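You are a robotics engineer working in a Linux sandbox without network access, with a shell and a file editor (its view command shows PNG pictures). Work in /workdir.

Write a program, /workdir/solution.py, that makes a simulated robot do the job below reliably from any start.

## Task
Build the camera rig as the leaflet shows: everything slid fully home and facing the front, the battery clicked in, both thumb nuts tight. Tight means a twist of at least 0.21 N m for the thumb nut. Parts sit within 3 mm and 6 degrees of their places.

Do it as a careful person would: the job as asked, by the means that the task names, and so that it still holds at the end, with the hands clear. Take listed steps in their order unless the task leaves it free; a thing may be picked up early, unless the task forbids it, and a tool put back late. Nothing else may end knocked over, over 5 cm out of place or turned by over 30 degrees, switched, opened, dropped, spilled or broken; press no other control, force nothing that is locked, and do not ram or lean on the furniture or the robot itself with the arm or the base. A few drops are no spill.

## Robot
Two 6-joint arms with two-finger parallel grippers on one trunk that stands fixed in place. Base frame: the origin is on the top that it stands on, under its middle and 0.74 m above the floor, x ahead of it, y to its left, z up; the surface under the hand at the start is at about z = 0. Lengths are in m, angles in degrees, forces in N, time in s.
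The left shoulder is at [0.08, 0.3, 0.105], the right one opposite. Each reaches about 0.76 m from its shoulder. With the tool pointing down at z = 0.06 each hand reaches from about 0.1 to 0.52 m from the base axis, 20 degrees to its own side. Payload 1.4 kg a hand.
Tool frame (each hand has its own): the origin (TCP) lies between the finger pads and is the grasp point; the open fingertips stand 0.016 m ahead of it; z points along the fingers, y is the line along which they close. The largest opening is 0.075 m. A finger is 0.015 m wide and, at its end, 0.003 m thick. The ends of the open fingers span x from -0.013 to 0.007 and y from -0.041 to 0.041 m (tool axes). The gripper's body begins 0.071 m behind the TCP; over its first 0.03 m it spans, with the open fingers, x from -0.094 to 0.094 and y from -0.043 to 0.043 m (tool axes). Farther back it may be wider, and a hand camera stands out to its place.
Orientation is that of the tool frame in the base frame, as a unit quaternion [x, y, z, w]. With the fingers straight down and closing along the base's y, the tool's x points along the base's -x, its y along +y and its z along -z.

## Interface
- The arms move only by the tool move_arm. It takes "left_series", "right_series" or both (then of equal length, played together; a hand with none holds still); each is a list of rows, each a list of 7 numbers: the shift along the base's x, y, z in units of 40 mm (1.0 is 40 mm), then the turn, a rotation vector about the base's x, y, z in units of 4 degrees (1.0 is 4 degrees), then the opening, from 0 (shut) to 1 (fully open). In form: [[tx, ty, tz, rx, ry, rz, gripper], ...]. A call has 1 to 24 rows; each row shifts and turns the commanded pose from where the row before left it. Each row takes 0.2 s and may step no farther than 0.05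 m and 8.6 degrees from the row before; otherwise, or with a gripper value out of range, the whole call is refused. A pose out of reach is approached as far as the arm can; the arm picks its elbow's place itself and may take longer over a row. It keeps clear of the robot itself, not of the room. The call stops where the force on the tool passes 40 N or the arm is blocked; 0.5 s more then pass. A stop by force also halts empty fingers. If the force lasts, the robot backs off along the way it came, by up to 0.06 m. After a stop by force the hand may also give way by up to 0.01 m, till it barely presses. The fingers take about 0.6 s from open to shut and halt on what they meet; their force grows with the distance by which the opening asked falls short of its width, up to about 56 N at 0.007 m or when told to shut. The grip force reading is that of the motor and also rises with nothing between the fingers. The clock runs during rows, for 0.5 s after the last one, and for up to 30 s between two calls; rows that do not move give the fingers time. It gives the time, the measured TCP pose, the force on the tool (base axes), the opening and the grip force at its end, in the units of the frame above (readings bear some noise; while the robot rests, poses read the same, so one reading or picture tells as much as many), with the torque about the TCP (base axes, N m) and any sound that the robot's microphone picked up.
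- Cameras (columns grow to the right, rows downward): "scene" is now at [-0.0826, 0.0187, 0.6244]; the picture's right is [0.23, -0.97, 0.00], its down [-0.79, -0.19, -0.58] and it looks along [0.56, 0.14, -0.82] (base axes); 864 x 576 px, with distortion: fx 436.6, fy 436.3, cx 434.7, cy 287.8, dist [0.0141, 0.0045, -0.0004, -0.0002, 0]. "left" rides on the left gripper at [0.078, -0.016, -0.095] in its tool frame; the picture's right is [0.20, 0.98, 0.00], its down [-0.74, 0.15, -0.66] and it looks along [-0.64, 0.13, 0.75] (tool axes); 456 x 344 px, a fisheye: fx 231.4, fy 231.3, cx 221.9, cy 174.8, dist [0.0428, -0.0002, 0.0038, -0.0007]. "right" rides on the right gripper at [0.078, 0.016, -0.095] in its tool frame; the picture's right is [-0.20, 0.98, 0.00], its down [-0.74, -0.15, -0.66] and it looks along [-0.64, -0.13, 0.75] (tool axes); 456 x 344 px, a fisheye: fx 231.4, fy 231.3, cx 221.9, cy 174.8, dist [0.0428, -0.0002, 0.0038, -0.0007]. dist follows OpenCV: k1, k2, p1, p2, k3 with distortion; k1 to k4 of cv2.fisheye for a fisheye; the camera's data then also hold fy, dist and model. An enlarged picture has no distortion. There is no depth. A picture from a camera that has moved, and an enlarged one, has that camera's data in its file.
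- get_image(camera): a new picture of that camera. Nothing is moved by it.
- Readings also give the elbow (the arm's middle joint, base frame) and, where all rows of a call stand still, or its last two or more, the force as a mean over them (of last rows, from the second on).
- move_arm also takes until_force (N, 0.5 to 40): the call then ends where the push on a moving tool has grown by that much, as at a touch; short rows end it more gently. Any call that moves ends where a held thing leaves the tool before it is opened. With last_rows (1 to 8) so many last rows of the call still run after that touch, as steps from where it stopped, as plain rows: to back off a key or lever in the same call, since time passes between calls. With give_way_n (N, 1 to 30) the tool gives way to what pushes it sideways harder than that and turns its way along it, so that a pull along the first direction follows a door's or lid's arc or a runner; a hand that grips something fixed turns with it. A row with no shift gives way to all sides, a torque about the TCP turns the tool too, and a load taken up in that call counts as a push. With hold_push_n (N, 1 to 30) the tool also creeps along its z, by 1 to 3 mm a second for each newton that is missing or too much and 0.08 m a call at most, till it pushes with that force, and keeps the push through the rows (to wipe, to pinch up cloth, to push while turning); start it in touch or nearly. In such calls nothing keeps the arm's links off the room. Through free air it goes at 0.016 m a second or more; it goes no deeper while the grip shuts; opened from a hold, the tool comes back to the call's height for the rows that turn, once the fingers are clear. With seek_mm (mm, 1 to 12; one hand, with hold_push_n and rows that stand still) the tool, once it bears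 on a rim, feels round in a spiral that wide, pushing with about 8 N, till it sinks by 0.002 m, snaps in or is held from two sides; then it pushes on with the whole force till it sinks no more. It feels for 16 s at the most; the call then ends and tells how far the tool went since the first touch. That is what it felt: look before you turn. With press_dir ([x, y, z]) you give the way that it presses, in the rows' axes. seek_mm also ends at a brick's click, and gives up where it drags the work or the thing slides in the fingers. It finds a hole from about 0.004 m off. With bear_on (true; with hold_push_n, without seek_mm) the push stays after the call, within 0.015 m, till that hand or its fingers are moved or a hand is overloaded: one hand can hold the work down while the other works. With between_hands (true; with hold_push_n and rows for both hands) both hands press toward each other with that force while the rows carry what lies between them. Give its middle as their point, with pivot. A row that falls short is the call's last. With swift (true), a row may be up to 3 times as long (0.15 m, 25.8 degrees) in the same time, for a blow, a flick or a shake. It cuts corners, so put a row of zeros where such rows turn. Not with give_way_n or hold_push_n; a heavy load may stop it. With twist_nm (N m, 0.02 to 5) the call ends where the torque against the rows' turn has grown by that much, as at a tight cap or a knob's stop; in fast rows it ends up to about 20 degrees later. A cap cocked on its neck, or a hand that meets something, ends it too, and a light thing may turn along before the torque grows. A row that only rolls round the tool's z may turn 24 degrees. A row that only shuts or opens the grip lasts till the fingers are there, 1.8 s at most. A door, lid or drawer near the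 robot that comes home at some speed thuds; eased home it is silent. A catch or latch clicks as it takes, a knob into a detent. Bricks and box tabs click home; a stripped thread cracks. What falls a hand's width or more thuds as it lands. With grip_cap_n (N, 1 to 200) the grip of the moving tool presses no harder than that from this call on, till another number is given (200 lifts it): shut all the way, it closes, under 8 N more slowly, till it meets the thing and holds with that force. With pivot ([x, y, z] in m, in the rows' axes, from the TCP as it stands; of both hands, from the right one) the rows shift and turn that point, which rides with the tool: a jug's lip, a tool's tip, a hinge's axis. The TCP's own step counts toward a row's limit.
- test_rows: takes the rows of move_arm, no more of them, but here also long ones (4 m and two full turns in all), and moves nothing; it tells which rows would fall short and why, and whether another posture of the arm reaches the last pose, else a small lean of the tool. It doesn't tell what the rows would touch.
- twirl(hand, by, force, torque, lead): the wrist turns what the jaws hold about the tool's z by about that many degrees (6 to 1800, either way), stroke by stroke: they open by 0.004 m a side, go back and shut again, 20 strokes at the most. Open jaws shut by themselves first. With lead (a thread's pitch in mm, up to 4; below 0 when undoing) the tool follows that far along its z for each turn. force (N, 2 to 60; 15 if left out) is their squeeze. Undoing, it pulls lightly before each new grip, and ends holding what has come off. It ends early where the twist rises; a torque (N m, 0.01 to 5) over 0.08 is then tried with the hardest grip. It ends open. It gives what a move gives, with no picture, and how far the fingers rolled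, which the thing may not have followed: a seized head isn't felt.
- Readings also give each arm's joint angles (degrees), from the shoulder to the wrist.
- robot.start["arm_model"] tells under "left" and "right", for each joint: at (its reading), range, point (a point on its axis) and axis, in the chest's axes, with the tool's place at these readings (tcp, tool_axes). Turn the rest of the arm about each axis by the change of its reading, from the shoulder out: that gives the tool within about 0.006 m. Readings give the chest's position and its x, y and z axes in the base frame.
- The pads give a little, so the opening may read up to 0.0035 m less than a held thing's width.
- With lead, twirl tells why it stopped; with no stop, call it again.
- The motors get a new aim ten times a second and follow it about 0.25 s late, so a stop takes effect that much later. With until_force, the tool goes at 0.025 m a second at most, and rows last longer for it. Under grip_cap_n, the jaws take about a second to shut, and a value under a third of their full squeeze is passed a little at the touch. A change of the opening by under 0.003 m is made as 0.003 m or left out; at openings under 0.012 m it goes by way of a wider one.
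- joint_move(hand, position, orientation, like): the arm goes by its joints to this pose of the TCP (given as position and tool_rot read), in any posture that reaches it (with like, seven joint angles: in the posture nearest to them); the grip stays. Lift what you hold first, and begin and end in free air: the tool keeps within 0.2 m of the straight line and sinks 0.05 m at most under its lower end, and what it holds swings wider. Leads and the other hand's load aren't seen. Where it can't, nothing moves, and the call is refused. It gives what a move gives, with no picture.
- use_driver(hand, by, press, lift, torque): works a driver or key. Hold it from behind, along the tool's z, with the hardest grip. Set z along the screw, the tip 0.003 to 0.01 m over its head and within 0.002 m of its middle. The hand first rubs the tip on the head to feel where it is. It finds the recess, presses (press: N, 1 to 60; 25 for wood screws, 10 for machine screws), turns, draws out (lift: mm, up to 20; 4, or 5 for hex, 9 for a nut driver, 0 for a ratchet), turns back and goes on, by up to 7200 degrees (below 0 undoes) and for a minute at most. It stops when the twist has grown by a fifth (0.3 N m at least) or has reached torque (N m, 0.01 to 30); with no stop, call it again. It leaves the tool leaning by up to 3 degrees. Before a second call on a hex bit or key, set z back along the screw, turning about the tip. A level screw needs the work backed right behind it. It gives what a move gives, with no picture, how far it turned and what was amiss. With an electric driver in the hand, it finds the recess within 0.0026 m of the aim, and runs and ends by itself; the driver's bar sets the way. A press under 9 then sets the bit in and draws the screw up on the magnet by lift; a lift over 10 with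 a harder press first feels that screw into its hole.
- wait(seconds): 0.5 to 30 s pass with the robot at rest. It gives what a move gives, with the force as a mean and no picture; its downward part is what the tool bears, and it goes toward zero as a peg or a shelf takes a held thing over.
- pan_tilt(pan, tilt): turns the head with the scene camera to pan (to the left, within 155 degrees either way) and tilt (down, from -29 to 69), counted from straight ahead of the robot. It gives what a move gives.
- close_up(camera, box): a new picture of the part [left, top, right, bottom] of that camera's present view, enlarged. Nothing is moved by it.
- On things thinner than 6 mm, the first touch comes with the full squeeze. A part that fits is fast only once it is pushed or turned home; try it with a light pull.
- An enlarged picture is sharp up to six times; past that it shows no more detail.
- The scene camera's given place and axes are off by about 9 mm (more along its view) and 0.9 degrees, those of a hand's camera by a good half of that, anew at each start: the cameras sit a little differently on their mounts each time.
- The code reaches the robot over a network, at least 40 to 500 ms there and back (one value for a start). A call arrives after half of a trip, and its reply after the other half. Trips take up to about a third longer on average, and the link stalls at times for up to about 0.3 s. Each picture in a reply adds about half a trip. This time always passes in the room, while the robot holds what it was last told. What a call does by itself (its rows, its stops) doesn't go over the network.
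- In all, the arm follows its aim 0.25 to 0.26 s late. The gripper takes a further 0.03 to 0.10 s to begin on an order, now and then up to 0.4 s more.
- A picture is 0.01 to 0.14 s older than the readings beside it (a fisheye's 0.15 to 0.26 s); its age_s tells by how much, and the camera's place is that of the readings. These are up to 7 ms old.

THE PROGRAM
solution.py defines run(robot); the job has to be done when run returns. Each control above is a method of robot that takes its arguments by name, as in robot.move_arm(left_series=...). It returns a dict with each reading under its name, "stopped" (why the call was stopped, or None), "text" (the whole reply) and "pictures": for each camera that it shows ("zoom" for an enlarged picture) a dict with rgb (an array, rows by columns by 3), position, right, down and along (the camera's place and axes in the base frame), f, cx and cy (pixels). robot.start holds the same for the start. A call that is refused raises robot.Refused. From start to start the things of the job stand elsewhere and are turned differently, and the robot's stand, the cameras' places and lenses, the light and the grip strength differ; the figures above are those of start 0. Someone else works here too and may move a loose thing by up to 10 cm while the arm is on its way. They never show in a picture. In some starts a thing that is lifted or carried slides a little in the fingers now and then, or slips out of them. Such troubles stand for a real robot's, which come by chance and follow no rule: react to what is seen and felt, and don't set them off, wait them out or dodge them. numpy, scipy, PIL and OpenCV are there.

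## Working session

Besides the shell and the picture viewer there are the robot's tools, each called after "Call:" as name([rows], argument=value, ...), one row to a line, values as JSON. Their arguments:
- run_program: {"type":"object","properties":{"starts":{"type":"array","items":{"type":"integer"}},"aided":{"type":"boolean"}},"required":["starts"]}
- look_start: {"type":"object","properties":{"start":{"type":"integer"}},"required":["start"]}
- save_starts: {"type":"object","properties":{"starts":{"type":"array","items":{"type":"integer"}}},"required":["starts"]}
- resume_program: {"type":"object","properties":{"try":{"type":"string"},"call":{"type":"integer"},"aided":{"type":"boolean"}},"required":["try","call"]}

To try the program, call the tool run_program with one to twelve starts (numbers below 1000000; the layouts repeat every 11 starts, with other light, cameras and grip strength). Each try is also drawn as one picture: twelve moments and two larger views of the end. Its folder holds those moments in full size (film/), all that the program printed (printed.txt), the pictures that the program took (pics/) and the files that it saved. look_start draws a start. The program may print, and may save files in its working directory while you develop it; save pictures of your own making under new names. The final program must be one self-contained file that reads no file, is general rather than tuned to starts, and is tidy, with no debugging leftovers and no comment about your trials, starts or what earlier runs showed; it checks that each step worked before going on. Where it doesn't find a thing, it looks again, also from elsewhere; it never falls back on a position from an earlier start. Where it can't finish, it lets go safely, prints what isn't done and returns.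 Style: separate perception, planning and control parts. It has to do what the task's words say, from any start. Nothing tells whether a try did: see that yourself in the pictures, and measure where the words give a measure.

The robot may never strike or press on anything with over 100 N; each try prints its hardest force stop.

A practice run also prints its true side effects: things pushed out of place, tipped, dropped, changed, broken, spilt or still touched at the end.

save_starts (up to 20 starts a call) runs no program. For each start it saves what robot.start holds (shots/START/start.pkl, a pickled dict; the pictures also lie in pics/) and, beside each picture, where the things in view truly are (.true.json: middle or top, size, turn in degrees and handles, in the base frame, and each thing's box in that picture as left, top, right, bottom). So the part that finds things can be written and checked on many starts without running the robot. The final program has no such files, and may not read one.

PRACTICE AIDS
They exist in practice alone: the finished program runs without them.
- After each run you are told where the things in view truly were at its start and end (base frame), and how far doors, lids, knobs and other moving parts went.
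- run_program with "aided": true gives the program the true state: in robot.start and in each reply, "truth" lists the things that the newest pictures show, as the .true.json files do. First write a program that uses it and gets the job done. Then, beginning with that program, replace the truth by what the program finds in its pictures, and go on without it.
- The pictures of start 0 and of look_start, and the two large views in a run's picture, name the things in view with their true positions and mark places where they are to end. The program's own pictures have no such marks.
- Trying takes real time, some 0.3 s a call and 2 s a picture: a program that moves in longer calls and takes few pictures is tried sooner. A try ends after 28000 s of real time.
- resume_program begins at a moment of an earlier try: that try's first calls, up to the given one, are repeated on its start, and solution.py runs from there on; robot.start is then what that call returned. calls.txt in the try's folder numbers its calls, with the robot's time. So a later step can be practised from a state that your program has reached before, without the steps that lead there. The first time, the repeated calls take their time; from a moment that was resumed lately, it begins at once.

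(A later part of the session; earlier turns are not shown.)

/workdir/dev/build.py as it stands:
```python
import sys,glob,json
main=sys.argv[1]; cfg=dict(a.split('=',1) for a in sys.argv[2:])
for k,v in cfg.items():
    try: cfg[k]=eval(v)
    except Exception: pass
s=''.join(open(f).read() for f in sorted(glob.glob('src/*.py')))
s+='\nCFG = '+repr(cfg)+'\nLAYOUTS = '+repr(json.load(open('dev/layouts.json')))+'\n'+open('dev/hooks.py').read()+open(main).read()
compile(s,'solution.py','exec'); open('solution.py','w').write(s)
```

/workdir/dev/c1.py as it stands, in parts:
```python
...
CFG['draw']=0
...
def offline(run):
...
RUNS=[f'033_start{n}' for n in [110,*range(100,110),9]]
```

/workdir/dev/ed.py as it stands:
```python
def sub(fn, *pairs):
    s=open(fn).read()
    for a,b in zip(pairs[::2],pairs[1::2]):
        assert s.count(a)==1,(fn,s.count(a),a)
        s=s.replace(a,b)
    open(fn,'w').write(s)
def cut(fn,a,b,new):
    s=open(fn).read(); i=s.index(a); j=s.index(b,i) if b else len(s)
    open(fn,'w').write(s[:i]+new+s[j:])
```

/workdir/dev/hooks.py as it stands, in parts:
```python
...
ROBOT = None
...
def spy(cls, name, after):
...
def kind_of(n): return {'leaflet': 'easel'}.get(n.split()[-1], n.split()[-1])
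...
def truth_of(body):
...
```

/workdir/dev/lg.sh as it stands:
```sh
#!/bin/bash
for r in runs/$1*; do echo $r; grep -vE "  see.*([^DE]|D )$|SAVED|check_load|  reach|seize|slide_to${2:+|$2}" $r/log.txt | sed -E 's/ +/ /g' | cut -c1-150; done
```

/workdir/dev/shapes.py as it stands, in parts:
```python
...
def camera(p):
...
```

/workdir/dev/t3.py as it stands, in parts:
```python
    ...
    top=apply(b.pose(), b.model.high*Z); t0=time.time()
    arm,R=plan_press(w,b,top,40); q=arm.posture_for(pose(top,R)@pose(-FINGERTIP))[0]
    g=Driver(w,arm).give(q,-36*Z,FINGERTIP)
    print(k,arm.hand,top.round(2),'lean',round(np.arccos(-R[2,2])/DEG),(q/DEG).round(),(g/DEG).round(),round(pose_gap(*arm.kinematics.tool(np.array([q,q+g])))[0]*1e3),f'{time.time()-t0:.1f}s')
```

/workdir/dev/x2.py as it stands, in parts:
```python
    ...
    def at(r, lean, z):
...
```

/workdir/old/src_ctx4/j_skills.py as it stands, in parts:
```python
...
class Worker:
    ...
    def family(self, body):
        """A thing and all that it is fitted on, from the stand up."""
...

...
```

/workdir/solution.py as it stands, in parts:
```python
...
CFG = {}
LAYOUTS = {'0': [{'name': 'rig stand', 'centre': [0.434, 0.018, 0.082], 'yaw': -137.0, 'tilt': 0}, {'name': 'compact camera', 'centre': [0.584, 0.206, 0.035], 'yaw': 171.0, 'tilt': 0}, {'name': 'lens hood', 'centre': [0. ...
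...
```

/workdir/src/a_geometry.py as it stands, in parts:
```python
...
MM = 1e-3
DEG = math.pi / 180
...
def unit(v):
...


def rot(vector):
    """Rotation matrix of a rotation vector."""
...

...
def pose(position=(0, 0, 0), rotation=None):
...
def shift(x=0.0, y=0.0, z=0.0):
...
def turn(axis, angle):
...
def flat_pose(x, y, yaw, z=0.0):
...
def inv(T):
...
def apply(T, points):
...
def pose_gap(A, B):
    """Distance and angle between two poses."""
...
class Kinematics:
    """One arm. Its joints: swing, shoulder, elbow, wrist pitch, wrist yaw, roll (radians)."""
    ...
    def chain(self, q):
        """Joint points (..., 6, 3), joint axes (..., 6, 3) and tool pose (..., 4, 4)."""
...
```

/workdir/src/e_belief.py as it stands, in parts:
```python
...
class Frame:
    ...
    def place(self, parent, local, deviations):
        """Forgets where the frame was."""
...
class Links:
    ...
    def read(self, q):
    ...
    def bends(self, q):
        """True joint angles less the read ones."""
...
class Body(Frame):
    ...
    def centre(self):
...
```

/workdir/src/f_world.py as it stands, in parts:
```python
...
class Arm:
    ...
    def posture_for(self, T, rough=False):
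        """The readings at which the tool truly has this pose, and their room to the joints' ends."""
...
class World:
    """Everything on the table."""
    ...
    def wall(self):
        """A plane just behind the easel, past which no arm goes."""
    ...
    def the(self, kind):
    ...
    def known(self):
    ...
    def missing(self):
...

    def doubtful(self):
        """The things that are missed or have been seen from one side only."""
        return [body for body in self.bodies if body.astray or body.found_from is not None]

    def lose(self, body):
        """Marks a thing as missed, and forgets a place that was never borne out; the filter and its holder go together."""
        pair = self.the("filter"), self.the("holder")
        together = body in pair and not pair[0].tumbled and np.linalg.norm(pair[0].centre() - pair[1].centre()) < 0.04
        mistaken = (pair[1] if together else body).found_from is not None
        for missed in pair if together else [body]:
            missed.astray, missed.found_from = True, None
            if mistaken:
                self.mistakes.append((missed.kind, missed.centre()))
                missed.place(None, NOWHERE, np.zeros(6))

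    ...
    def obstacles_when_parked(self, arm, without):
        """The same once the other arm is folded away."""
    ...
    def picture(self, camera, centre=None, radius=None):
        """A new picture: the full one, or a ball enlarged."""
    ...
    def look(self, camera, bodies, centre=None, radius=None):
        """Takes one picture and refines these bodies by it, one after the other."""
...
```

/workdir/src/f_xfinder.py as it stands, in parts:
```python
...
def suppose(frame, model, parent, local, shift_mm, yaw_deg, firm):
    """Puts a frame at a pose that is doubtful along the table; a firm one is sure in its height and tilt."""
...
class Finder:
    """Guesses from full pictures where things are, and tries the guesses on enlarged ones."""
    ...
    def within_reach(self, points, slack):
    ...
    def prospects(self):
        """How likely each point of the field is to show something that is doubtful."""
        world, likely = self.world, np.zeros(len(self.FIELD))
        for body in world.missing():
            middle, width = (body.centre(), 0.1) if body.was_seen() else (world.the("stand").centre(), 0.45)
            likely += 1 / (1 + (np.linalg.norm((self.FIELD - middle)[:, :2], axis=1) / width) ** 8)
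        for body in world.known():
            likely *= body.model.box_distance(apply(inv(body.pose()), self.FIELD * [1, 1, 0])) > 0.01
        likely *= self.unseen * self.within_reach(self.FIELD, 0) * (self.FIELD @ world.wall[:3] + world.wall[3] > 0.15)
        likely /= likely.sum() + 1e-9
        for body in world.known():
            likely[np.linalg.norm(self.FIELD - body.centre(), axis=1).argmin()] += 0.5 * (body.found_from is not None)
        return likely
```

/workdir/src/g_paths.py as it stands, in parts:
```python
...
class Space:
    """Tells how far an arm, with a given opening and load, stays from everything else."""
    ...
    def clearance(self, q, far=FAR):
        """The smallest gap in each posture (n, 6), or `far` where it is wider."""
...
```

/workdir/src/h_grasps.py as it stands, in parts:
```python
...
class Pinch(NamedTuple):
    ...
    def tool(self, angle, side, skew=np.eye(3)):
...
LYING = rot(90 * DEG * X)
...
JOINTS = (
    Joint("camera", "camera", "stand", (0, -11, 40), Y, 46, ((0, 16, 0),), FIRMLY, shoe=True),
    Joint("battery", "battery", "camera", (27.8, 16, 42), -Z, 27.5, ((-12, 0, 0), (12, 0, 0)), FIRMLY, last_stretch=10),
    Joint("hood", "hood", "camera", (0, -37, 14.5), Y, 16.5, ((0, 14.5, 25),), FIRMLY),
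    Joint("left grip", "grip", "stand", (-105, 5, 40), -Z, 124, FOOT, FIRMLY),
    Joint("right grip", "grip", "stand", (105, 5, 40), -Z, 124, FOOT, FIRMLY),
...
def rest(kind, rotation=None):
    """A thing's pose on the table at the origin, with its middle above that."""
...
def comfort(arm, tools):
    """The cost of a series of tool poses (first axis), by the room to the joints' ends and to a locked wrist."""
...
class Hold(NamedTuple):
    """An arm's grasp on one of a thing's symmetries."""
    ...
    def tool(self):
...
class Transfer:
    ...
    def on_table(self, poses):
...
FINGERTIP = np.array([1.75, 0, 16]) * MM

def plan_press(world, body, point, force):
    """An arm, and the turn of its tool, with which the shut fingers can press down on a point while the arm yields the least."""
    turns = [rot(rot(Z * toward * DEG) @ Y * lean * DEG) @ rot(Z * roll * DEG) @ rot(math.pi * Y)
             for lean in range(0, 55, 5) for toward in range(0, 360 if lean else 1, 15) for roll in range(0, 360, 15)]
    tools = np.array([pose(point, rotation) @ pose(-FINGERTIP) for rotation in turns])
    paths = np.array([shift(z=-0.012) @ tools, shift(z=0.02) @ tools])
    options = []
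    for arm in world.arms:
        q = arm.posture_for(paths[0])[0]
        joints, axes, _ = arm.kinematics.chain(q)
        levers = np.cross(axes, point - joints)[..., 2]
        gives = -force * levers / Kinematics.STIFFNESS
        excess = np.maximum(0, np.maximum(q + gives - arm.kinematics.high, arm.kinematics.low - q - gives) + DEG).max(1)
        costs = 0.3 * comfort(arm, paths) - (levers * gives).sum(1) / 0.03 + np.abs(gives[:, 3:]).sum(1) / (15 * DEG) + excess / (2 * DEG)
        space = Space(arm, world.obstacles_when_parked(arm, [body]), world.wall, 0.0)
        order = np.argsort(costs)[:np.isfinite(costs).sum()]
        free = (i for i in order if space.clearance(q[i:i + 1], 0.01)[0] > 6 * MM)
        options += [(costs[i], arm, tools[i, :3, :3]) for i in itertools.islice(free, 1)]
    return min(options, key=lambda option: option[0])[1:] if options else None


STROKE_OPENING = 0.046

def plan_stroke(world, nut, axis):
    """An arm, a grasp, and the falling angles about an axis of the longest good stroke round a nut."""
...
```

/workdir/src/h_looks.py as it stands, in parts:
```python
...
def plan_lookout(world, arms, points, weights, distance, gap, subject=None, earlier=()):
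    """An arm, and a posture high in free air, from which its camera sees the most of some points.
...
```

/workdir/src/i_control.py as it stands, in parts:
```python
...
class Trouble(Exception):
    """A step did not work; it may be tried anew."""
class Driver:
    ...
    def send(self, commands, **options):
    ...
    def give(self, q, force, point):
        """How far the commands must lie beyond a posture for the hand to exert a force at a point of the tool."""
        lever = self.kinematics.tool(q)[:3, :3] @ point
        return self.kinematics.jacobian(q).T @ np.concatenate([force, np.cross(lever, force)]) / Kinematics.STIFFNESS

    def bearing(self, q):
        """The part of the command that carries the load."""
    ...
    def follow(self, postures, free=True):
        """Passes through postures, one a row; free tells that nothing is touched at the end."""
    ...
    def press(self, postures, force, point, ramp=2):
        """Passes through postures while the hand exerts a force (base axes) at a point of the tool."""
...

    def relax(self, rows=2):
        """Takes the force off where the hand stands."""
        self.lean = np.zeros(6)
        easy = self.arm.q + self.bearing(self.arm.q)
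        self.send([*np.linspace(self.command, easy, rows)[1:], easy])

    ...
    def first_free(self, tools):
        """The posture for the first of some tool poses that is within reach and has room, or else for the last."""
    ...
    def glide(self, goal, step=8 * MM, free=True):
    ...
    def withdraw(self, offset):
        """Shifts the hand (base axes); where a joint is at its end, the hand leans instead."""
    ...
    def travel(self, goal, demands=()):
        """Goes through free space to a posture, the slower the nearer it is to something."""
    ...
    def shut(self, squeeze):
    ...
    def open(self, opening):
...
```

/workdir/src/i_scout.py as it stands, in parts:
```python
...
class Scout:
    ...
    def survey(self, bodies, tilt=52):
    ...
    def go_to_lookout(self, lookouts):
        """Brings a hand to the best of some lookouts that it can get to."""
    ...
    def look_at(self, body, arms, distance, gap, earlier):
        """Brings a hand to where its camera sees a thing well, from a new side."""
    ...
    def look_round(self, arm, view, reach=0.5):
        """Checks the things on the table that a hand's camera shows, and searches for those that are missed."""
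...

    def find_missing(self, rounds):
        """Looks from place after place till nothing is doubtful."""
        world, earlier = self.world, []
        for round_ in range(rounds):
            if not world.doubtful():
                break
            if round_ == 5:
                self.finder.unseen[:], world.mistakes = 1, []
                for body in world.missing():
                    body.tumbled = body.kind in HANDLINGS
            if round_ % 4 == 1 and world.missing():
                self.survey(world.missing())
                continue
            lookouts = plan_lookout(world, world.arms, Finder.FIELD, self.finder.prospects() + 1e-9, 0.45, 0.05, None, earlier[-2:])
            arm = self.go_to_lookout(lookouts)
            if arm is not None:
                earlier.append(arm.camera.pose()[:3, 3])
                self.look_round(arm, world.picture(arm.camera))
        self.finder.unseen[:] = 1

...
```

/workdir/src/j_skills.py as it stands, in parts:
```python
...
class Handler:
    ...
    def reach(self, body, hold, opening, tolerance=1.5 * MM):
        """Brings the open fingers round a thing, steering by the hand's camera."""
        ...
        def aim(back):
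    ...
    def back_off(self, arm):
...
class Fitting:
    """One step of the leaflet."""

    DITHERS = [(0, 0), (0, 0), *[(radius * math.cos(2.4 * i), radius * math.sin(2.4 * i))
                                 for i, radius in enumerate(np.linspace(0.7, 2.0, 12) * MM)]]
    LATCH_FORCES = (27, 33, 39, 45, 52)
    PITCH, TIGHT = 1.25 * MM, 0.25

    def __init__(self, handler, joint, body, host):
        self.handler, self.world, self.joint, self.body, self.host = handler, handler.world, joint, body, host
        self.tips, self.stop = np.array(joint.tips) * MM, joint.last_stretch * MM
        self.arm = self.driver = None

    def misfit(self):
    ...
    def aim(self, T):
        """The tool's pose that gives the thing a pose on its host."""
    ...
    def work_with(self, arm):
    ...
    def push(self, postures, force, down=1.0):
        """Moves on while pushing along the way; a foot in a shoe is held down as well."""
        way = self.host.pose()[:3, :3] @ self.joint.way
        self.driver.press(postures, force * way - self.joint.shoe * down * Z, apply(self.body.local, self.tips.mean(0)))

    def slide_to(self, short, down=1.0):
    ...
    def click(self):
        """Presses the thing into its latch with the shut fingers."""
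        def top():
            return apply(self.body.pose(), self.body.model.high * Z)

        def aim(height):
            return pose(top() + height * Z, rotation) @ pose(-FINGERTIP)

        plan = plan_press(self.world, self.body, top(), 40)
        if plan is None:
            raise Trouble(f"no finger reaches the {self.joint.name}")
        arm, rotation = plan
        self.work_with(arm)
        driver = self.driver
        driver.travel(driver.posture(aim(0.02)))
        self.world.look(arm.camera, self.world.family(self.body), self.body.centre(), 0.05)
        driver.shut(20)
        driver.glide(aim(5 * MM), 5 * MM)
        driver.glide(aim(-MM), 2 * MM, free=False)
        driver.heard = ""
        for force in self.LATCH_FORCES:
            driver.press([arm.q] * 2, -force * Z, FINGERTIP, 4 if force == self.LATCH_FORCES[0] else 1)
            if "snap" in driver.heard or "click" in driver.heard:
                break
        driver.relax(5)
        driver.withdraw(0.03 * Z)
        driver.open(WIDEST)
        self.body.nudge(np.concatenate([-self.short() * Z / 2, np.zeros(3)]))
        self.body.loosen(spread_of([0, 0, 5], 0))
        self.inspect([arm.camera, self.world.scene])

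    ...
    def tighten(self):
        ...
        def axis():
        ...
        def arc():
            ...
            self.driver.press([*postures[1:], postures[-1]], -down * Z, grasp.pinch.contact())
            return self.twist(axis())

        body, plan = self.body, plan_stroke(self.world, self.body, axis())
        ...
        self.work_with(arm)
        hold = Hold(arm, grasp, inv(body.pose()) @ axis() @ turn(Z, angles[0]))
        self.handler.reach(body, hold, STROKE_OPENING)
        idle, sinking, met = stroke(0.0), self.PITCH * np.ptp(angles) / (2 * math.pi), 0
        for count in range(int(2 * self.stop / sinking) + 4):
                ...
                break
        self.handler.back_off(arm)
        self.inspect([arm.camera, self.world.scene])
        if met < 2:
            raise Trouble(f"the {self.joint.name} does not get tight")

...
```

```bash
cd /workdir && cat > /tmp/e.py <<'EOF'
exec(open('dev/ed.py').read())
cut('src/h_grasps.py','def plan_press(','STROKE_OPENING = ','''def plan_press(world, body, point, onward):
    """An arm, the turn of its tool and a way near straight down, for the shut fingers to press on a point.

    The arm is to yield the least, and the push is to lean a little onward, where the thing is backed.
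    """
    turns = [rot(rot(Z * toward * DEG) @ Y * lean * DEG) @ rot(Z * roll * DEG) @ rot(math.pi * Y)
             for lean in np.arange(0, 50, 2.5) for toward in range(0, 360 if lean else 1, 15) for roll in range(0, 360, 15)]
    tools = np.array([pose(point, rotation) @ pose(-FINGERTIP) for rotation in turns])
    paths = np.array([shift(z=-0.012) @ tools, shift(z=0.012) @ tools])
    options = []
    for arm, slant in itertools.product(world.arms, (0.0, 0.06, 0.12)):
        q = arm.posture_for(tools)[0]
        way = 0.07 * onward + slant * unit((point - arm.kinematics.base) * [1, 1, 0]) - Z
        joints, axes, _ = arm.kinematics.chain(q + arm.links.bends(q))
        gives = 40 * np.cross(axes, point - joints) @ way / Kinematics.STIFFNESS
        gaps = np.linalg.norm((arm.kinematics.tool(q + gives) - arm.kinematics.tool(q))[:, :3, 3], axis=1)
        excess = np.maximum(0, np.maximum(q + gives - arm.kinematics.high, arm.kinematics.low - q - gives)).max(1)
        costs = 0.2 * comfort(arm, paths) + gaps / 0.03 + np.abs(gives[:, 3:]).sum(1) / (30 * DEG) + excess / (2 * DEG) + 15 * slant
        space = Space(arm, world.obstacles_when_parked(arm, [body]), world.wall, 0.0)
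        order = np.argsort(costs)[:np.isfinite(costs).sum()]
        free = (i for i in order if space.clearance(q[i:i + 1] + [0, DEG, 0, 0, 0, 0], 0.01)[0] > 5 * MM)
        options += [(costs[i], arm, tools[i, :3, :3], way) for i in itertools.islice(free, 1)]
    return min(options, key=lambda option: option[0])[1:] if options else None


''')
sub('src/i_control.py','''        lever = self.kinematics.tool(q)[:3, :3] @ point
''','''        q = q + self.arm.links.bends(q)
        lever = self.kinematics.tool(q)[:3, :3] @ point
''',
'''    def relax(self, rows=2):''','''    def bear_down(self, force, point):
        """Builds up a strong force for a moment. The arm yields so far under it that the call may be stopped."""
        q = self.arm.q
        give, easy = self.give(q, force, point), q + self.bearing(q)
        gentle = min(0.7, 0.08 / pose_gap(*self.kinematics.tool(np.array([q, q + give])))[0])
        try:
            self.send([easy + share * give for share in (*np.linspace(0, gentle, 5)[1:], gentle, 1, 1, gentle, gentle / 2, 0, 0)])
        except Trouble:
            self.relax()

    def relax(self, rows=2):''')
cut('src/j_skills.py','        plan = plan_press(','        driver.withdraw(0.03 * Z)','''        plan = plan_press(self.world, self.body, top(), self.host.pose()[:3, :3] @ Y)
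        if plan is None:
            raise Trouble(f"no finger reaches the {self.joint.name}")
        arm, rotation, way = plan
        self.work_with(arm)
        driver = self.driver
        driver.travel(driver.first_free([aim(0.02), aim(0.012)]))
        self.world.look(arm.camera, self.world.family(self.body), self.body.centre(), 0.05)
        driver.shut(20)
        driver.heard = ""
        for force in self.LATCH_FORCES:
            driver.glide(aim(4 * MM), 5 * MM, force == self.LATCH_FORCES[0])
            driver.glide(aim(-MM), 2 * MM, free=False)
            driver.bear_down(force * way, FINGERTIP)
            if "snap" in driver.heard or "click" in driver.heard:
                break
''')
sub('src/j_skills.py','LATCH_FORCES = (27, 33, 39, 45, 52)','LATCH_FORCES = (32, 38, 44, 52)')
sub('dev/t3.py','arm,R=plan_press(w,b,top,40)','arm,R,way=plan_press(w,b,top,w.the("stand").pose()[:3,1])','-36*Z','36*way',"top.round(2),","top.round(2),way.round(2),")
EOF
python3 /tmp/e.py; python3 dev/t3.py; cat >> dev/hooks.py <<'EOF'
spy(Driver, 'bear_down', lambda r, s, f, p: (s.arm.hand, f, (s.arm.q / DEG).round().tolist(), s.heard))
EOF
python3 dev/build.py dev/m10.py state=038_start110/state_click162.pkl until=battery setbacks=1
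```

```text
0 left [ 0.42 -0.    0.14] [ 0.05 -0.05 -1.  ] lean 20 [-40.  38.  47.  74.  -2.   4.] [-0. 12.  7. 10.  1.  0.] 129 0.7s
1 left [0.44 0.08 0.13] [ 0.07  0.   -1.  ] lean 15 [-32.  37.  49.  80.   4.  -1.] [ 0. 11.  6.  0. -2. -0.] 105 0.7s
2 left [0.47 0.15 0.14] [ 0.05 -0.05 -1.  ] lean 15 [-21.  36.  51.  80.  -6.  24.] [-0. 11.  6.  0. -1.  0.] 104 0.7s
3 left [0.44 0.03 0.14] [ 0.05 -0.05 -1.  ] lean 18 [-35.  41.  42.  80.   5. -34.] [-0. 12.  7.  7.  2.  1.] 122 0.7s
4 left [0.42 0.18 0.14] [ 0.05 -0.05 -1.  ] lean 15 [-19.  20.  74.  74. -10.  40.] [-0.  9.  6. -1. -1.  1.] 85 0.7s
5 left [0.43 0.27 0.13] [ 0.07  0.   -1.  ] lean 15 [ -4.  18.  77.  71.   5. -19.] [ 0.  9.  6. -0.  0. -0.] 85 0.7s
6 left [0.39 0.14 0.14] [ 0.05 -0.05 -1.  ] lean 15 [-26.  18.  77.  72.  -9.  33.] [-0.  9.  6. -1. -1.  1.] 83 0.7s
7 left [0.52 0.09 0.14] [ 0.1  -0.08 -1.  ] lean 25 [-24.  43.  40.  72.  -3.   5.] [-0. 13.  7. 13. -1. -0.] 152 0.7s
8 right [ 0.47 -0.2   0.14] [ 0.04  0.05 -1.  ] lean 15 [13. 32. 57. 77.  5. -2.] [ 0. 10.  6.  0. -2. -1.] 101 0.7s
9 left [0.38 0.07 0.14] [ 0.05 -0.05 -1.  ] lean 15 [-35.  24.  68.  73.  -7.  24.] [-0. 10.  6. -0.  0.  1.] 92 0.7s
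10 left [0.42 0.03 0.14] [ 0.05 -0.05 -1.  ] lean 18 [-37.  36.  51.  76.  -3.   8.] [-0. 11.  7.  5.  1.  0.] 114 0.7s
```

Call:
resume_program(try="038_start110", call=162)

```text
start 110: the program ran to its end; ended at 314 s after 17 calls; force stops 1, the hardest at 40 N; side effects: none; picture: runs/044_start110/film.png
truly, at the start (base frame, m): rig stand middle [0.434, 0.018, 0.082], turned -137.0 degrees; compact camera middle [0.584, 0.206, 0.035], turned 171.0 degrees; lens hood middle [0.675, 0.124, 0.025], turned -105.0 degrees; wooden grip middle [0.452, 0.317, 0.048], turned -145.0 degrees; wooden grip middle [0.341, -0.185, 0.048], turned -126.0 degrees; top bar middle [0.207, 0.221, 0.009], turned -118.0 degrees; camera light middle [0.25, -0.198, 0.03], turned 55.0 degrees; colour filter middle [0.278, 0.066, 0.034], turned -164.0 degrees; shotgun microphone middle [0.19, -0.059, 0.024], turned 45.0 degrees; foam windshield middle [0.115, 0.043, 0.015], turned 119.0 degrees; camera battery middle [0.435, 0.208, 0.022], turned -126.0 degrees; thumb nut middle [0.359, 0.131, 0.008], turned -115.0 degrees; thumb nut middle [0.284, -0.093, 0.008], turned 44.0 degrees; filter holder middle [0.278, 0.066, 0.011], turned -164.0 degrees; rig leaflet middle [0.575, -0.151, 0.273], turned -135.0 degrees
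truly, at the end (base frame, m): rig stand middle [0.434, 0.018, 0.082], turned -137.0 degrees; compact camera middle [0.418, 0.036, 0.075], turned -139.0 degrees; lens hood middle [0.675, 0.124, 0.025], turned -105.0 degrees; wooden grip middle [0.341, -0.185, 0.048], turned -126.0 degrees; top bar middle [0.207, 0.221, 0.009], turned -118.0 degrees; camera light middle [0.25, -0.198, 0.03], turned 55.0 degrees; colour filter middle [0.278, 0.066, 0.034], turned -164.0 degrees; shotgun microphone middle [0.19, -0.059, 0.024], turned 45.0 degrees; foam windshield middle [0.115, 0.043, 0.015], turned 119.0 degrees; camera battery middle [0.408, 0.005, 0.103], turned -139.0 degrees; thumb nut middle [0.359, 0.131, 0.008], turned -115.0 degrees; thumb nut middle [0.284, -0.093, 0.008], turned 44.0 degrees; filter holder middle [0.278, 0.066, 0.011], turned -164.0 degrees; rig leaflet middle [0.575, -0.151, 0.273], turned -135.0 degrees
```

```bash
cd /workdir && dev/lg.sh 044 | sed 's/; the commanded pose is now the measured one//'
```

```text
runs/044_start110
162 ===== battery cpu 0 08:25:49
168 bear_down left [ 1.48 -1.68 -32. ] [-39.0, 36.0, 48.0, 75.0, -6.0, 6.0] 
171 bear_down left [ 1.76 -1.99 -38. ] [-39.0, 37.0, 49.0, 74.0, -6.0, 6.0] 
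174 text: heard: snap
174 TROUBLE the left arm was stopped: stopped in row 7 (left hand): the force on the tool passed its limit at 40 N (the readings are from after the st
174 SEND from [-39.0, 36.0, 49.0, 73.0, -7.0, 6.0] to [-39.0, 37.0, 48.0, 74.0, -7.0, 6.0] 11 at [-40.0, 38.0, 49.0, 74.0, -6.0, 6.0] [ 3.2 -3.1 5.2]
175 bear_down left [ 2.04 -2.31 -44. ] [-40.0, 38.0, 49.0, 74.0, -6.0, 6.0] heard: snap
179 inspect short -0.6 beside 0.4 turn 0.9
179 FINISHED ['camera', 'battery'] cpu 2 08:26:14
```

```bash
cd /workdir && for r in 110 100 102 105; do echo $r; sed -n '/===== battery/,/inspect/p' runs/037_start$r/log.txt | sed -n '/try_mouth . True/,/inspect/p' | grep -v "see" | sed -E 's/ +/ /g'; done; grep -n '"camera": \|"battery": \|"stand": ' -A9 src/c_models.py | head -50
```

```text
110
154 try_mouth 0 True [[0.1, 0.6, 23.5], [0.1, 0.7, 23.5]] [-1. 5. 2.]
155 slide_to short 16.9 beside 0.5 turn 1.0 [-0. 6. 5.]
156 slide_to short 16.2 beside 0.4 turn 1.0 [-1. -0. 4.]
157 wiggle (3,) short 17.5 beside 2.9 turn 0.7 [-0. 2. 2.]
158 slide_to short 15.8 beside 2.5 turn 0.7 [ 0. -3. 2.]
159 wiggle (6,) short 10.5 beside 9.0 turn 1.2 [-0. 0. 3.]
161 advance short 11.4 beside 8.4 turn 0.9
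166 inspect short 10.2 beside 1.3 turn 1.6
100
187 try_mouth 0 True [[-0.4, 1.3, 22.4], [-0.4, 1.3, 22.3]] [-1. 1. 1.]
188 slide_to short 15.8 beside 1.7 turn 0.9 [-1. 0. 4.]
189 slide_to short 15.2 beside 2.0 turn 1.1 [-2. 0. 5.]
190 wiggle (3,) short 8.6 beside 0.7 turn 0.6 [-1. 0. 2.]
192 advance short 9.5 beside 2.6 turn 0.8
197 inspect short 10.0 beside 1.9 turn 1.7
102
187 try_mouth 0 True [[-0.1, 0.4, 22.5], [-0.1, 0.4, 22.4]] [-1. 3. 1.]
188 slide_to short 17.2 beside 0.4 turn 1.0 [-1. 5. 6.]
189 slide_to short 16.2 beside 0.7 turn 0.9 [ 1. -2. 3.]
190 wiggle (3,) short 16.4 beside 1.3 turn 0.7 [-0. 1. 3.]
191 slide_to short 16.1 beside 1.0 turn 0.7 [-0. 1. 5.]
192 wiggle (6,) short 9.7 beside 6.9 turn 1.4 [-0. 0. 5.]
194 advance short 10.6 beside 6.0 turn 1.1
199 inspect short 10.8 beside 0.9 turn 0.3
105
162 try_mouth 1 True [[0.6, -0.4, 19.7], [0.6, -0.4, 19.8]] [-0. -1. 2.]
163 slide_to short 16.3 beside 0.7 turn 1.4 [ 2. -6. 6.]
164 wiggle (3,) short 8.7 beside 3.8 turn 1.2 [-2. 3. 4.]
166 advance short 9.8 beside 3.8 turn 1.3
171 inspect short 10.2 beside 0.1 turn 0.9
```

```bash
cd /workdir && cat >> dev/hooks.py <<'EOF'
def peek(s):
    if not CFG.get('peek'): return ''
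    ROBOT.get_image(camera=s.arm.hand)
    out = []
    for b in (s.body, s.host):
        t = truth_of(b); out.append(None if t is None else (np.round(np.array(t['centre']) * 1e3, 1).tolist(), t.get('yaw')))
    return f'TRUE {out} belief {(s.body.centre() * 1e3).round(1)}'
spy(Fitting, 'push', lambda r, s, *a: (peek(s),) if CFG.get('peek') else None)
EOF
python3 dev/build.py dev/m10.py state=037_start110/state_camera.pkl until=battery setbacks=1 peek=1
```

```text
(no output)
```

Call:
resume_program(try="037_start110", call=128, aided=true)

```text
start 110: the program ran to its end; ended at 316 s after 57 calls; force stops 0; side effects: none; picture: runs/045_start110/film.png
truly, at the start (base frame, m): rig stand middle [0.434, 0.018, 0.082], turned -137.0 degrees; compact camera middle [0.584, 0.206, 0.035], turned 171.0 degrees; lens hood middle [0.675, 0.124, 0.025], turned -105.0 degrees; wooden grip middle [0.452, 0.317, 0.048], turned -145.0 degrees; wooden grip middle [0.341, -0.185, 0.048], turned -126.0 degrees; top bar middle [0.207, 0.221, 0.009], turned -118.0 degrees; camera light middle [0.25, -0.198, 0.03], turned 55.0 degrees; colour filter middle [0.278, 0.066, 0.034], turned -164.0 degrees; shotgun microphone middle [0.19, -0.059, 0.024], turned 45.0 degrees; foam windshield middle [0.115, 0.043, 0.015], turned 119.0 degrees; camera battery middle [0.435, 0.208, 0.022], turned -126.0 degrees; thumb nut middle [0.359, 0.131, 0.008], turned -115.0 degrees; thumb nut middle [0.284, -0.093, 0.008], turned 44.0 degrees; filter holder middle [0.278, 0.066, 0.011], turned -164.0 degrees; rig leaflet middle [0.575, -0.151, 0.273], turned -135.0 degrees
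truly, at the end (base frame, m): rig stand middle [0.434, 0.018, 0.082], turned -137.0 degrees; compact camera middle [0.425, 0.029, 0.075], turned -139.0 degrees; lens hood middle [0.675, 0.124, 0.025], turned -105.0 degrees; wooden grip middle [0.341, -0.185, 0.048], turned -126.0 degrees; top bar middle [0.207, 0.221, 0.009], turned -118.0 degrees; camera light middle [0.25, -0.198, 0.03], turned 55.0 degrees; colour filter middle [0.278, 0.066, 0.034], turned -164.0 degrees; shotgun microphone middle [0.19, -0.059, 0.024], turned 45.0 degrees; foam windshield middle [0.115, 0.043, 0.015], turned 119.0 degrees; camera battery middle [0.415, -0.002, 0.103], turned -139.0 degrees; thumb nut middle [0.359, 0.131, 0.008], turned -115.0 degrees; thumb nut middle [0.284, -0.093, 0.008], turned 44.0 degrees; rig leaflet middle [0.575, -0.151, 0.273], turned -135.0 degrees; filter holder middle [0.278, 0.066, 0.011], turned -164.0 degrees
```

```bash
cd /workdir && sed -n '/try_mouth . True/,$p' runs/045*/log.txt | grep -v "see" | sed -E 's/ +/ /g' | cut -c1-200; grep -n 'battery' -B1 -A6 src/c_models.py | head -40
```

```text
154 try_mouth 0 True [[0.3, 0.9, 22.8], [0.3, 1.0, 22.9]] [-1. 5. 2.]
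156 push TRUE [([418.0, -4.0, 121.0], -138.0), ([426.0, 27.0, 75.0], -137.0)] belief [417.8 -4.9 120.3]
156 slide_to short 16.8 beside 0.4 turn 1.3 [-1. 5. 4.]
158 push TRUE [([418.0, -4.0, 120.0], -138.0), ([426.0, 27.0, 75.0], -137.0)] belief [417.5 -4.6 119.4]
158 slide_to short 16.0 beside 0.2 turn 1.4 [-0. -4. 1.]
160 push TRUE [([417.0, -4.0, 120.0], -138.0), ([426.0, 28.0, 75.0], -138.0)] belief [417.3 -3.7 120. ]
160 wiggle (3,) short 16.5 beside 0.9 turn 1.5 [-0. 5. 6.]
162 push TRUE [([417.0, -4.0, 121.0], -138.0), ([426.0, 28.0, 75.0], -138.0)] belief [417.3 -3.9 119.8]
162 slide_to short 16.3 beside 0.7 turn 1.3 [ 1. -6. -2.]
164 push TRUE [([416.0, -3.0, 114.0], -138.0), ([425.0, 29.0, 75.0], -139.0)] belief [416. -2.7 113.9]
164 wiggle (6,) short 10.4 beside 2.4 turn 0.6 [-1. 4. 6.]
166 push TRUE [([416.0, -3.0, 114.0], -138.0), ([425.0, 29.0, 75.0], -139.0)] belief [415.9 -3.1 114.1]
167 advance short 11.0 beside 2.2 turn 0.8
172 inspect short 10.4 beside 0.7 turn 0.6
172 SAVED click172
178 bear_down left [ 1.51 -1.65 -32. ] [-40.0, 40.0, 43.0, 77.0, -6.0, 6.0] 
181 text: heard: snap
181 bear_down left [ 1.8 -1.96 -38.01] [-40.0, 40.0, 44.0, 75.0, -6.0, 6.0] heard: snap
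185 inspect short -1.3 beside 1.1 turn 2.6
185 SAVED battery
185 FINISHED ['camera', 'battery'] cpu 5 08:28:51
84-        filter=[box(25, 2.1, (0, 44), ORANGE), box(13, 2.1, (44, 58), ORANGE, 0.7)],
85:        battery=[box(17, 8, (0, 28.6), DARK, 0.7), box(17, 8, (28.6, 43), GREEN, 1.2)],
86-        grip=[Drum((0, 0, 0), (0, 0, 95), 14.5, WOOD, bore=4.8, bevel=1.4)],
87-        nut=[Drum((0, 0, 6), (0, 0, 15), 14.2, BRASS, bore=4, bevel=1.2), Drum((0, 0, 0), (0, 0, 6), 8.5, BRASS, bore=4)])
88-    return {name: Model(solids) for name, solids in shapes.items()}
89-
90-
91-def make_finger(side):
```

```bash
cd /workdir && cat > dev/t4.py <<'EOF'
exec(open('/workdir/dev/c1.py').read())
import time
r,D=offline(RUNS[0])
def laid(lay):
    w=World(r)
    for t in lay:
        n = kind_of(t['name']); T = flat_pose(*t['centre'][:2], t['yaw'] * DEG, .005 if n == 'filter' else 0)
        b = next(b for b in w.missing() if b.kind == n); suppose(b, b.model, None, T @ rest(n, LYING) if t['tilt'] else T, 1.5, 1, True); b.astray=False; w.on_table.append(T[:2,3])
    return w
def build(w,n):
    for j in JOINTS[:n]:
        b=next(b for b in w.bodies if b.kind==j.kind and b.joint is None); b.place(w.the(j.host), j.at(0), np.zeros(6)); b.joint=j
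    return b
if __name__=='__main__' and len(sys.argv)>1:
  for k,lay in LAYOUTS.items():
    for n in (7,8):
        w=laid(lay); b=build(w,n); j=JOINTS[n-1]; axis=w.the('stand').pose()@j.at(7*MM)
        t0=time.time(); p=plan_stroke(w,b,axis)
        if p is None: print(k,n,None); continue
        arm,g,angles=p
        T=np.array([axis@turn(Z,a)@g.tool for a in angles[[0,len(angles)//2,-1]]])
        q,room=arm.posture_for(T); rb=arm.posture_for(T@shift(z=-.03))[1]
        print(k,n,arm.hand,'r %.2f'%np.linalg.norm((axis[:3,3]-arm.kinematics.base)[:2]),'lean',round(np.arccos(-g.tool[2,2])/DEG),'arc',round(np.ptp(angles)/DEG),(q/DEG).round().astype(int).tolist(),(rb/DEG).round(),f'{time.time()-t0:.1f}s')
EOF
python3 dev/t4.py 1
```

```text
0 7 left r 0.50 lean 40 arc 108 [[-33, 45, 32, 82, 35, -58], [-26, 23, 72, 45, 1, -2], [-17, 40, 42, 74, -34, 53]] [-8. 23.  5.] 0.4s
0 8 right r 0.39 lean 25 arc 120 [[34, 20, 69, 79, 23, -60], [39, 11, 81, 62, 0, 2], [44, 21, 68, 81, -22, 65]] [ 2. 20. -1.] 0.2s
1 7 left r 0.39 lean 25 arc 126 [[-18, 21, 67, 81, 23, -65], [-13, 11, 81, 62, -2, 4], [-8, 21, 67, 82, -24, 67]] [-1. 20. -2.] 0.1s
1 8 left r 0.48 lean 45 arc 126 [[-49, 40, 43, 81, 43, -68], [-37, 14, 87, 34, -3, 2], [-27, 40, 43, 81, -43, 68]] [-4. 29. -3.] 0.2s
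2 7 left r 0.51 lean 45 arc 114 [[-17, 43, 39, 76, 41, -59], [-6, 19, 80, 35, -3, 2], [3, 42, 40, 76, -41, 59]] [ 2. 27.  3.] 0.1s
2 8 left r 0.41 lean 30 arc 126 [[-37, 24, 63, 80, 28, -66], [-30, 11, 83, 55, -2, 3], [-24, 25, 63, 81, -29, 67]] [-0. 26. -1.] 0.2s
3 7 left r 0.51 lean 45 arc 114 [[-31, 46, 34, 80, 41, -62], [-21, 19, 79, 35, -1, 1], [-11, 41, 43, 72, -40, 56]] [-7. 27.  7.] 0.1s
3 8 right r 0.42 lean 30 arc 120 [[34, 26, 61, 78, 27, -61], [40, 14, 79, 56, -1, 2], [46, 28, 58, 82, -27, 66]] [ 2. 25. -2.] 0.2s
4 7 left r 0.45 lean 35 arc 120 [[-11, 33, 51, 81, 33, -65], [-4, 16, 80, 49, 1, -2], [4, 31, 55, 78, -32, 62]] [-2. 26.  2.] 0.1s
4 8 left r 0.35 lean 25 arc 132 [[-36, 13, 78, 80, 23, -68], [-30, 3, 90, 61, -1, 1], [-25, 14, 77, 81, -24, 71]] [ 1. 21. -1.] 0.2s
5 7 left r 0.39 lean 25 arc 126 [[11, 21, 68, 81, 23, -66], [16, 11, 82, 62, -1, 3], [21, 21, 68, 81, -23, 66]] [-1. 20. -1.] 0.1s
5 8 left r 0.39 lean 30 arc 132 [[-23, 20, 70, 80, 28, -69], [-15, 7, 88, 55, -1, 1], [-8, 21, 68, 82, -29, 73]] [ 0. 27. -2.] 0.1s
6 7 left r 0.43 lean 30 arc 120 [[-16, 30, 56, 81, 27, -63], [-9, 16, 77, 57, 0, 0], [-3, 29, 56, 81, -27, 63]] [-2. 24. -1.] 0.1s
6 8 left r 0.35 lean 25 arc 132 [[-44, 13, 77, 80, 23, -69], [-38, 4, 90, 61, -1, 1], [-33, 14, 77, 81, -24, 71]] [ 0. 21. -1.] 0.2s
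7 7 left r 0.58 lean 45 arc 54 [[-18, 46, 37, 56, 22, -24], [-12, 39, 50, 45, -3, 3], [-8, 46, 37, 56, -22, 24]] [10. 16. 10.] 0.1s
7 8 left r 0.47 lean 40 arc 120 [[-42, 36, 48, 78, 36, -62], [-33, 16, 81, 42, -1, 1], [-24, 38, 45, 80, -38, 65]] [ 1. 27. -2.] 0.1s
8 7 right r 0.36 lean 25 arc 132 [[26, 16, 74, 81, 24, -70], [31, 6, 88, 61, 1, 0], [37, 16, 74, 81, -23, 69]] [-1. 21. -1.] 0.2s
8 8 right r 0.47 lean 40 arc 120 [[-3, 38, 46, 81, 38, -65], [6, 16, 81, 42, 1, -1], [16, 36, 49, 77, -37, 62]] [-3. 27.  2.] 0.1s
9 7 left r 0.43 lean 40 arc 132 [[-28, 29, 60, 79, 38, -71], [-18, 7, 92, 40, -1, 1], [-8, 30, 58, 81, -39, 74]] [ 0. 31. -3.] 0.1s
9 8 left r 0.39 lean 25 arc 120 [[-51, 21, 67, 79, 22, -60], [-47, 13, 79, 62, -2, 2], [-42, 23, 65, 82, -24, 65]] [ 1. 19. -2.] 0.2s
10 7 left r 0.49 lean 40 arc 114 [[-30, 37, 48, 74, 35, -57], [-20, 19, 77, 43, -5, 5], [-13, 41, 40, 81, -37, 63]] [ 6. 25. -4.] 0.1s
10 8 right r 0.41 lean 30 arc 126 [[35, 24, 63, 81, 29, -67], [42, 11, 83, 55, -1, 3], [49, 24, 63, 80, -28, 67]] [-1. 26. -1.] 0.2s
```

```bash
cd /workdir && cat > /tmp/e.py <<'EOF'
exec(open('dev/ed.py').read())
sub('src/j_skills.py',
'''        """Moves on while pushing along the way; a foot in a shoe is held down as well."""
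        way = self.host.pose()[:3, :3] @ self.joint.way
        self.driver.press(postures, force * way - self.joint.shoe * down * Z, apply(self.body.local, self.tips.mean(0)))
''','''        """Moves on while pushing along the way; a foot is held down in its shoe, and a host is held home in its own."""
        effort = force * self.joint.way - self.joint.shoe * down * Z
        if self.joint.way[2] and self.host.joint is not None and self.host.joint.shoe:
            effort = effort + (0.4 + 0.2 * force) * Y
        self.driver.press(postures, self.host.pose()[:3, :3] @ effort, apply(self.body.local, self.tips.mean(0)))
''',
'''        hold = Hold(arm, grasp, inv(body.pose()) @ axis() @ turn(Z, angles[0]))
        self.handler.reach(body, hold, STROKE_OPENING)
''','''        middle = len(angles) // 2
        hold = Hold(arm, grasp, inv(body.pose()) @ axis() @ turn(Z, angles[middle]))
        self.handler.reach(body, hold, STROKE_OPENING)
        self.driver.follow(arc()[middle::-1])
''',
'''                break
        self.handler.back_off(arm)
''','''                break
        self.driver.follow(arc()[:middle - 1:-1], free=False)
        self.handler.back_off(arm)
''')
sub('src/i_scout.py','''    def find_missing(self, rounds):
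        """Looks from place after place till nothing is doubtful."""
        world, earlier = self.world, []
        for round_ in range(rounds):
            if not world.doubtful():
''','''    def find_missing(self, rounds):
        """Looks from place after place till nothing is doubtful."""
        world, earlier = self.world, []
        for round_ in range(rounds):
            if not world.doubtful():
''')
EOF
python3 /tmp/e.py; grep -h -c "go_to_lookout" runs/037*/log.txt; for r in 110 102 105; do sed -n '/===== camera/,/plan_leg/p' runs/037_start$r/log.txt | grep -E -B1 "bear_out" | grep -v "^--" | cut -c1-90| sed -E 's/ +/ /g' | tail -22; echo; done
```

```text
7
13
10
7
58 see r battery 1.14 365mm [0.6 2.2 1.4 1.7 -0.2 0.2] 
58 bear_out battery ok
59 see r camera 1.06 1125mm [0.2 0.8 -0.8 0.2 -0.4 -0.3] 
59 bear_out camera ok
60 see r bar 1.05 1498mm [0.5 -0.9 2.0 -0.4 -0.1 -0.1] 
60 bear_out bar ok
61 see r grip 1.10 353mm [-0.6 -0.1 0.5 -0.4 0.2 -0.4] 
61 bear_out grip ok
67 see l camera 1.17 1058mm [4.0 4.9 0.3 0.4 -0.7 -0.1] 
67 bear_out hood open
69 see l camera 1.00 1332mm [1.0 -1.7 1.6 -0.3 0.1 0.3] 
69 bear_out hood open

89 see r light 1.25 124mm [0.0 2.4 2.9 -0.2 0.0 -0.8] 
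89 bear_out light open
89 see r nut 0.86 181mm [0.1 0.5 2.0 0.2 -0.1 -0.0] 
90 bear_out hood open
96 see l filter 0.86 263mm [4.6 7.5 1.7 0.6 -0.4 0.1] 
96 bear_out light open
97 see l holder 1.11 492mm [-1.0 -3.8 0.2 -0.6 -0.1 0.0] 
97 bear_out holder ok
97 see l nut 0.97 151mm [-0.6 -0.2 -0.7 -0.1 0.0 0.1] 
98 bear_out hood open
102 go_to_lookout 17 right [ 0.11 -0.12 0.21]
103 bear_out light open

74 see l battery 0.96 355mm [1.2 1.9 -0.8 1.5 0.3 0.9] 
74 bear_out battery ok
74 bear_out hood open
74 bear_out grip open
78 see l hood 1.07 809mm [2.7 1.2 -0.0 0.1 -0.4 0.0] 
78 bear_out hood ok
79 see l grip 1.10 344mm [0.0 0.8 1.7 0.2 0.1 1.2] 
79 bear_out grip ok
82 see l light 0.99 587mm [-0.4 -0.8 -0.7 -0.4 -0.5 -0.2] 
82 bear_out microphone open
```

```bash
cd /workdir && cat > /tmp/e.py <<'EOF'
exec(open('dev/ed.py').read())
sub('src/f_xfinder.py','''        likely *= self.unseen * self.within_reach(self.FIELD, 0) * (self.FIELD @ world.wall[:3] + world.wall[3] > 0.15)
        likely /= likely.sum() + 1e-9
        for body in world.known():
            likely[np.linalg.norm(self.FIELD - body.centre(), axis=1).argmin()] += 0.5 * (body.found_from is not None)
        return likely
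''','''        return likely * self.unseen * self.within_reach(self.FIELD, 0) * (self.FIELD @ world.wall[:3] + world.wall[3] > 0.15)
''','something that is doubtful','something that is missed')
cut('src/f_world.py','    def doubtful(self):','    def lose(self','')
sub('src/i_scout.py','''    def find_missing(self, rounds):
        """Looks from place after place till nothing is doubtful."""
        world, earlier = self.world, []
        for round_ in range(rounds):
            if not world.doubtful():
                break
''','''    def make_sure(self):
        """Looks from another side at each thing that has been seen from one side only."""
        world, eyes = self.world, {}
        for _ in world.bodies:
            body = next((body for body in world.known() if body.found_from is not None), None)
            if body is None:
                break
            earlier = eyes.setdefault(body, [body.found_from])
            arm = self.look_at(body, world.arms, 0.4, 0.05, earlier)
            if arm is not None:
                self.look_round(arm, world.picture(arm.camera))
            if arm is None or len(earlier) > 2:
                body.found_from = None

    def find_missing(self, rounds):
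        """Looks from place after place till nothing is missed."""
        world, earlier = self.world, []
        self.make_sure()
        for round_ in range(rounds):
            if not world.missing():
                break
''',
'''            if round_ % 4 == 1 and world.missing():
                self.survey(world.missing())
                continue
            lookouts = plan_lookout(world, world.arms, Finder.FIELD, self.finder.prospects() + 1e-9, 0.45, 0.05, None, earlier[-2:])
            arm = self.go_to_lookout(lookouts)
            if arm is not None:
                earlier.append(arm.camera.pose()[:3, 3])
                self.look_round(arm, world.picture(arm.camera))
''','''            if round_ % 4 == 1:
                self.survey(world.missing())
            else:
                weights = self.finder.prospects() + 1e-9
                arm = self.go_to_lookout(plan_lookout(world, world.arms, Finder.FIELD, weights, 0.45, 0.05, None, earlier[-2:]))
                if arm is not None:
                    earlier.append(arm.camera.pose()[:3, 3])
                    self.look_round(arm, world.picture(arm.camera))
            self.make_sure()
''')
EOF
python3 /tmp/e.py; python3 dev/build.py dev/m10.py setbacks=3
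```

```text
(no output)
```

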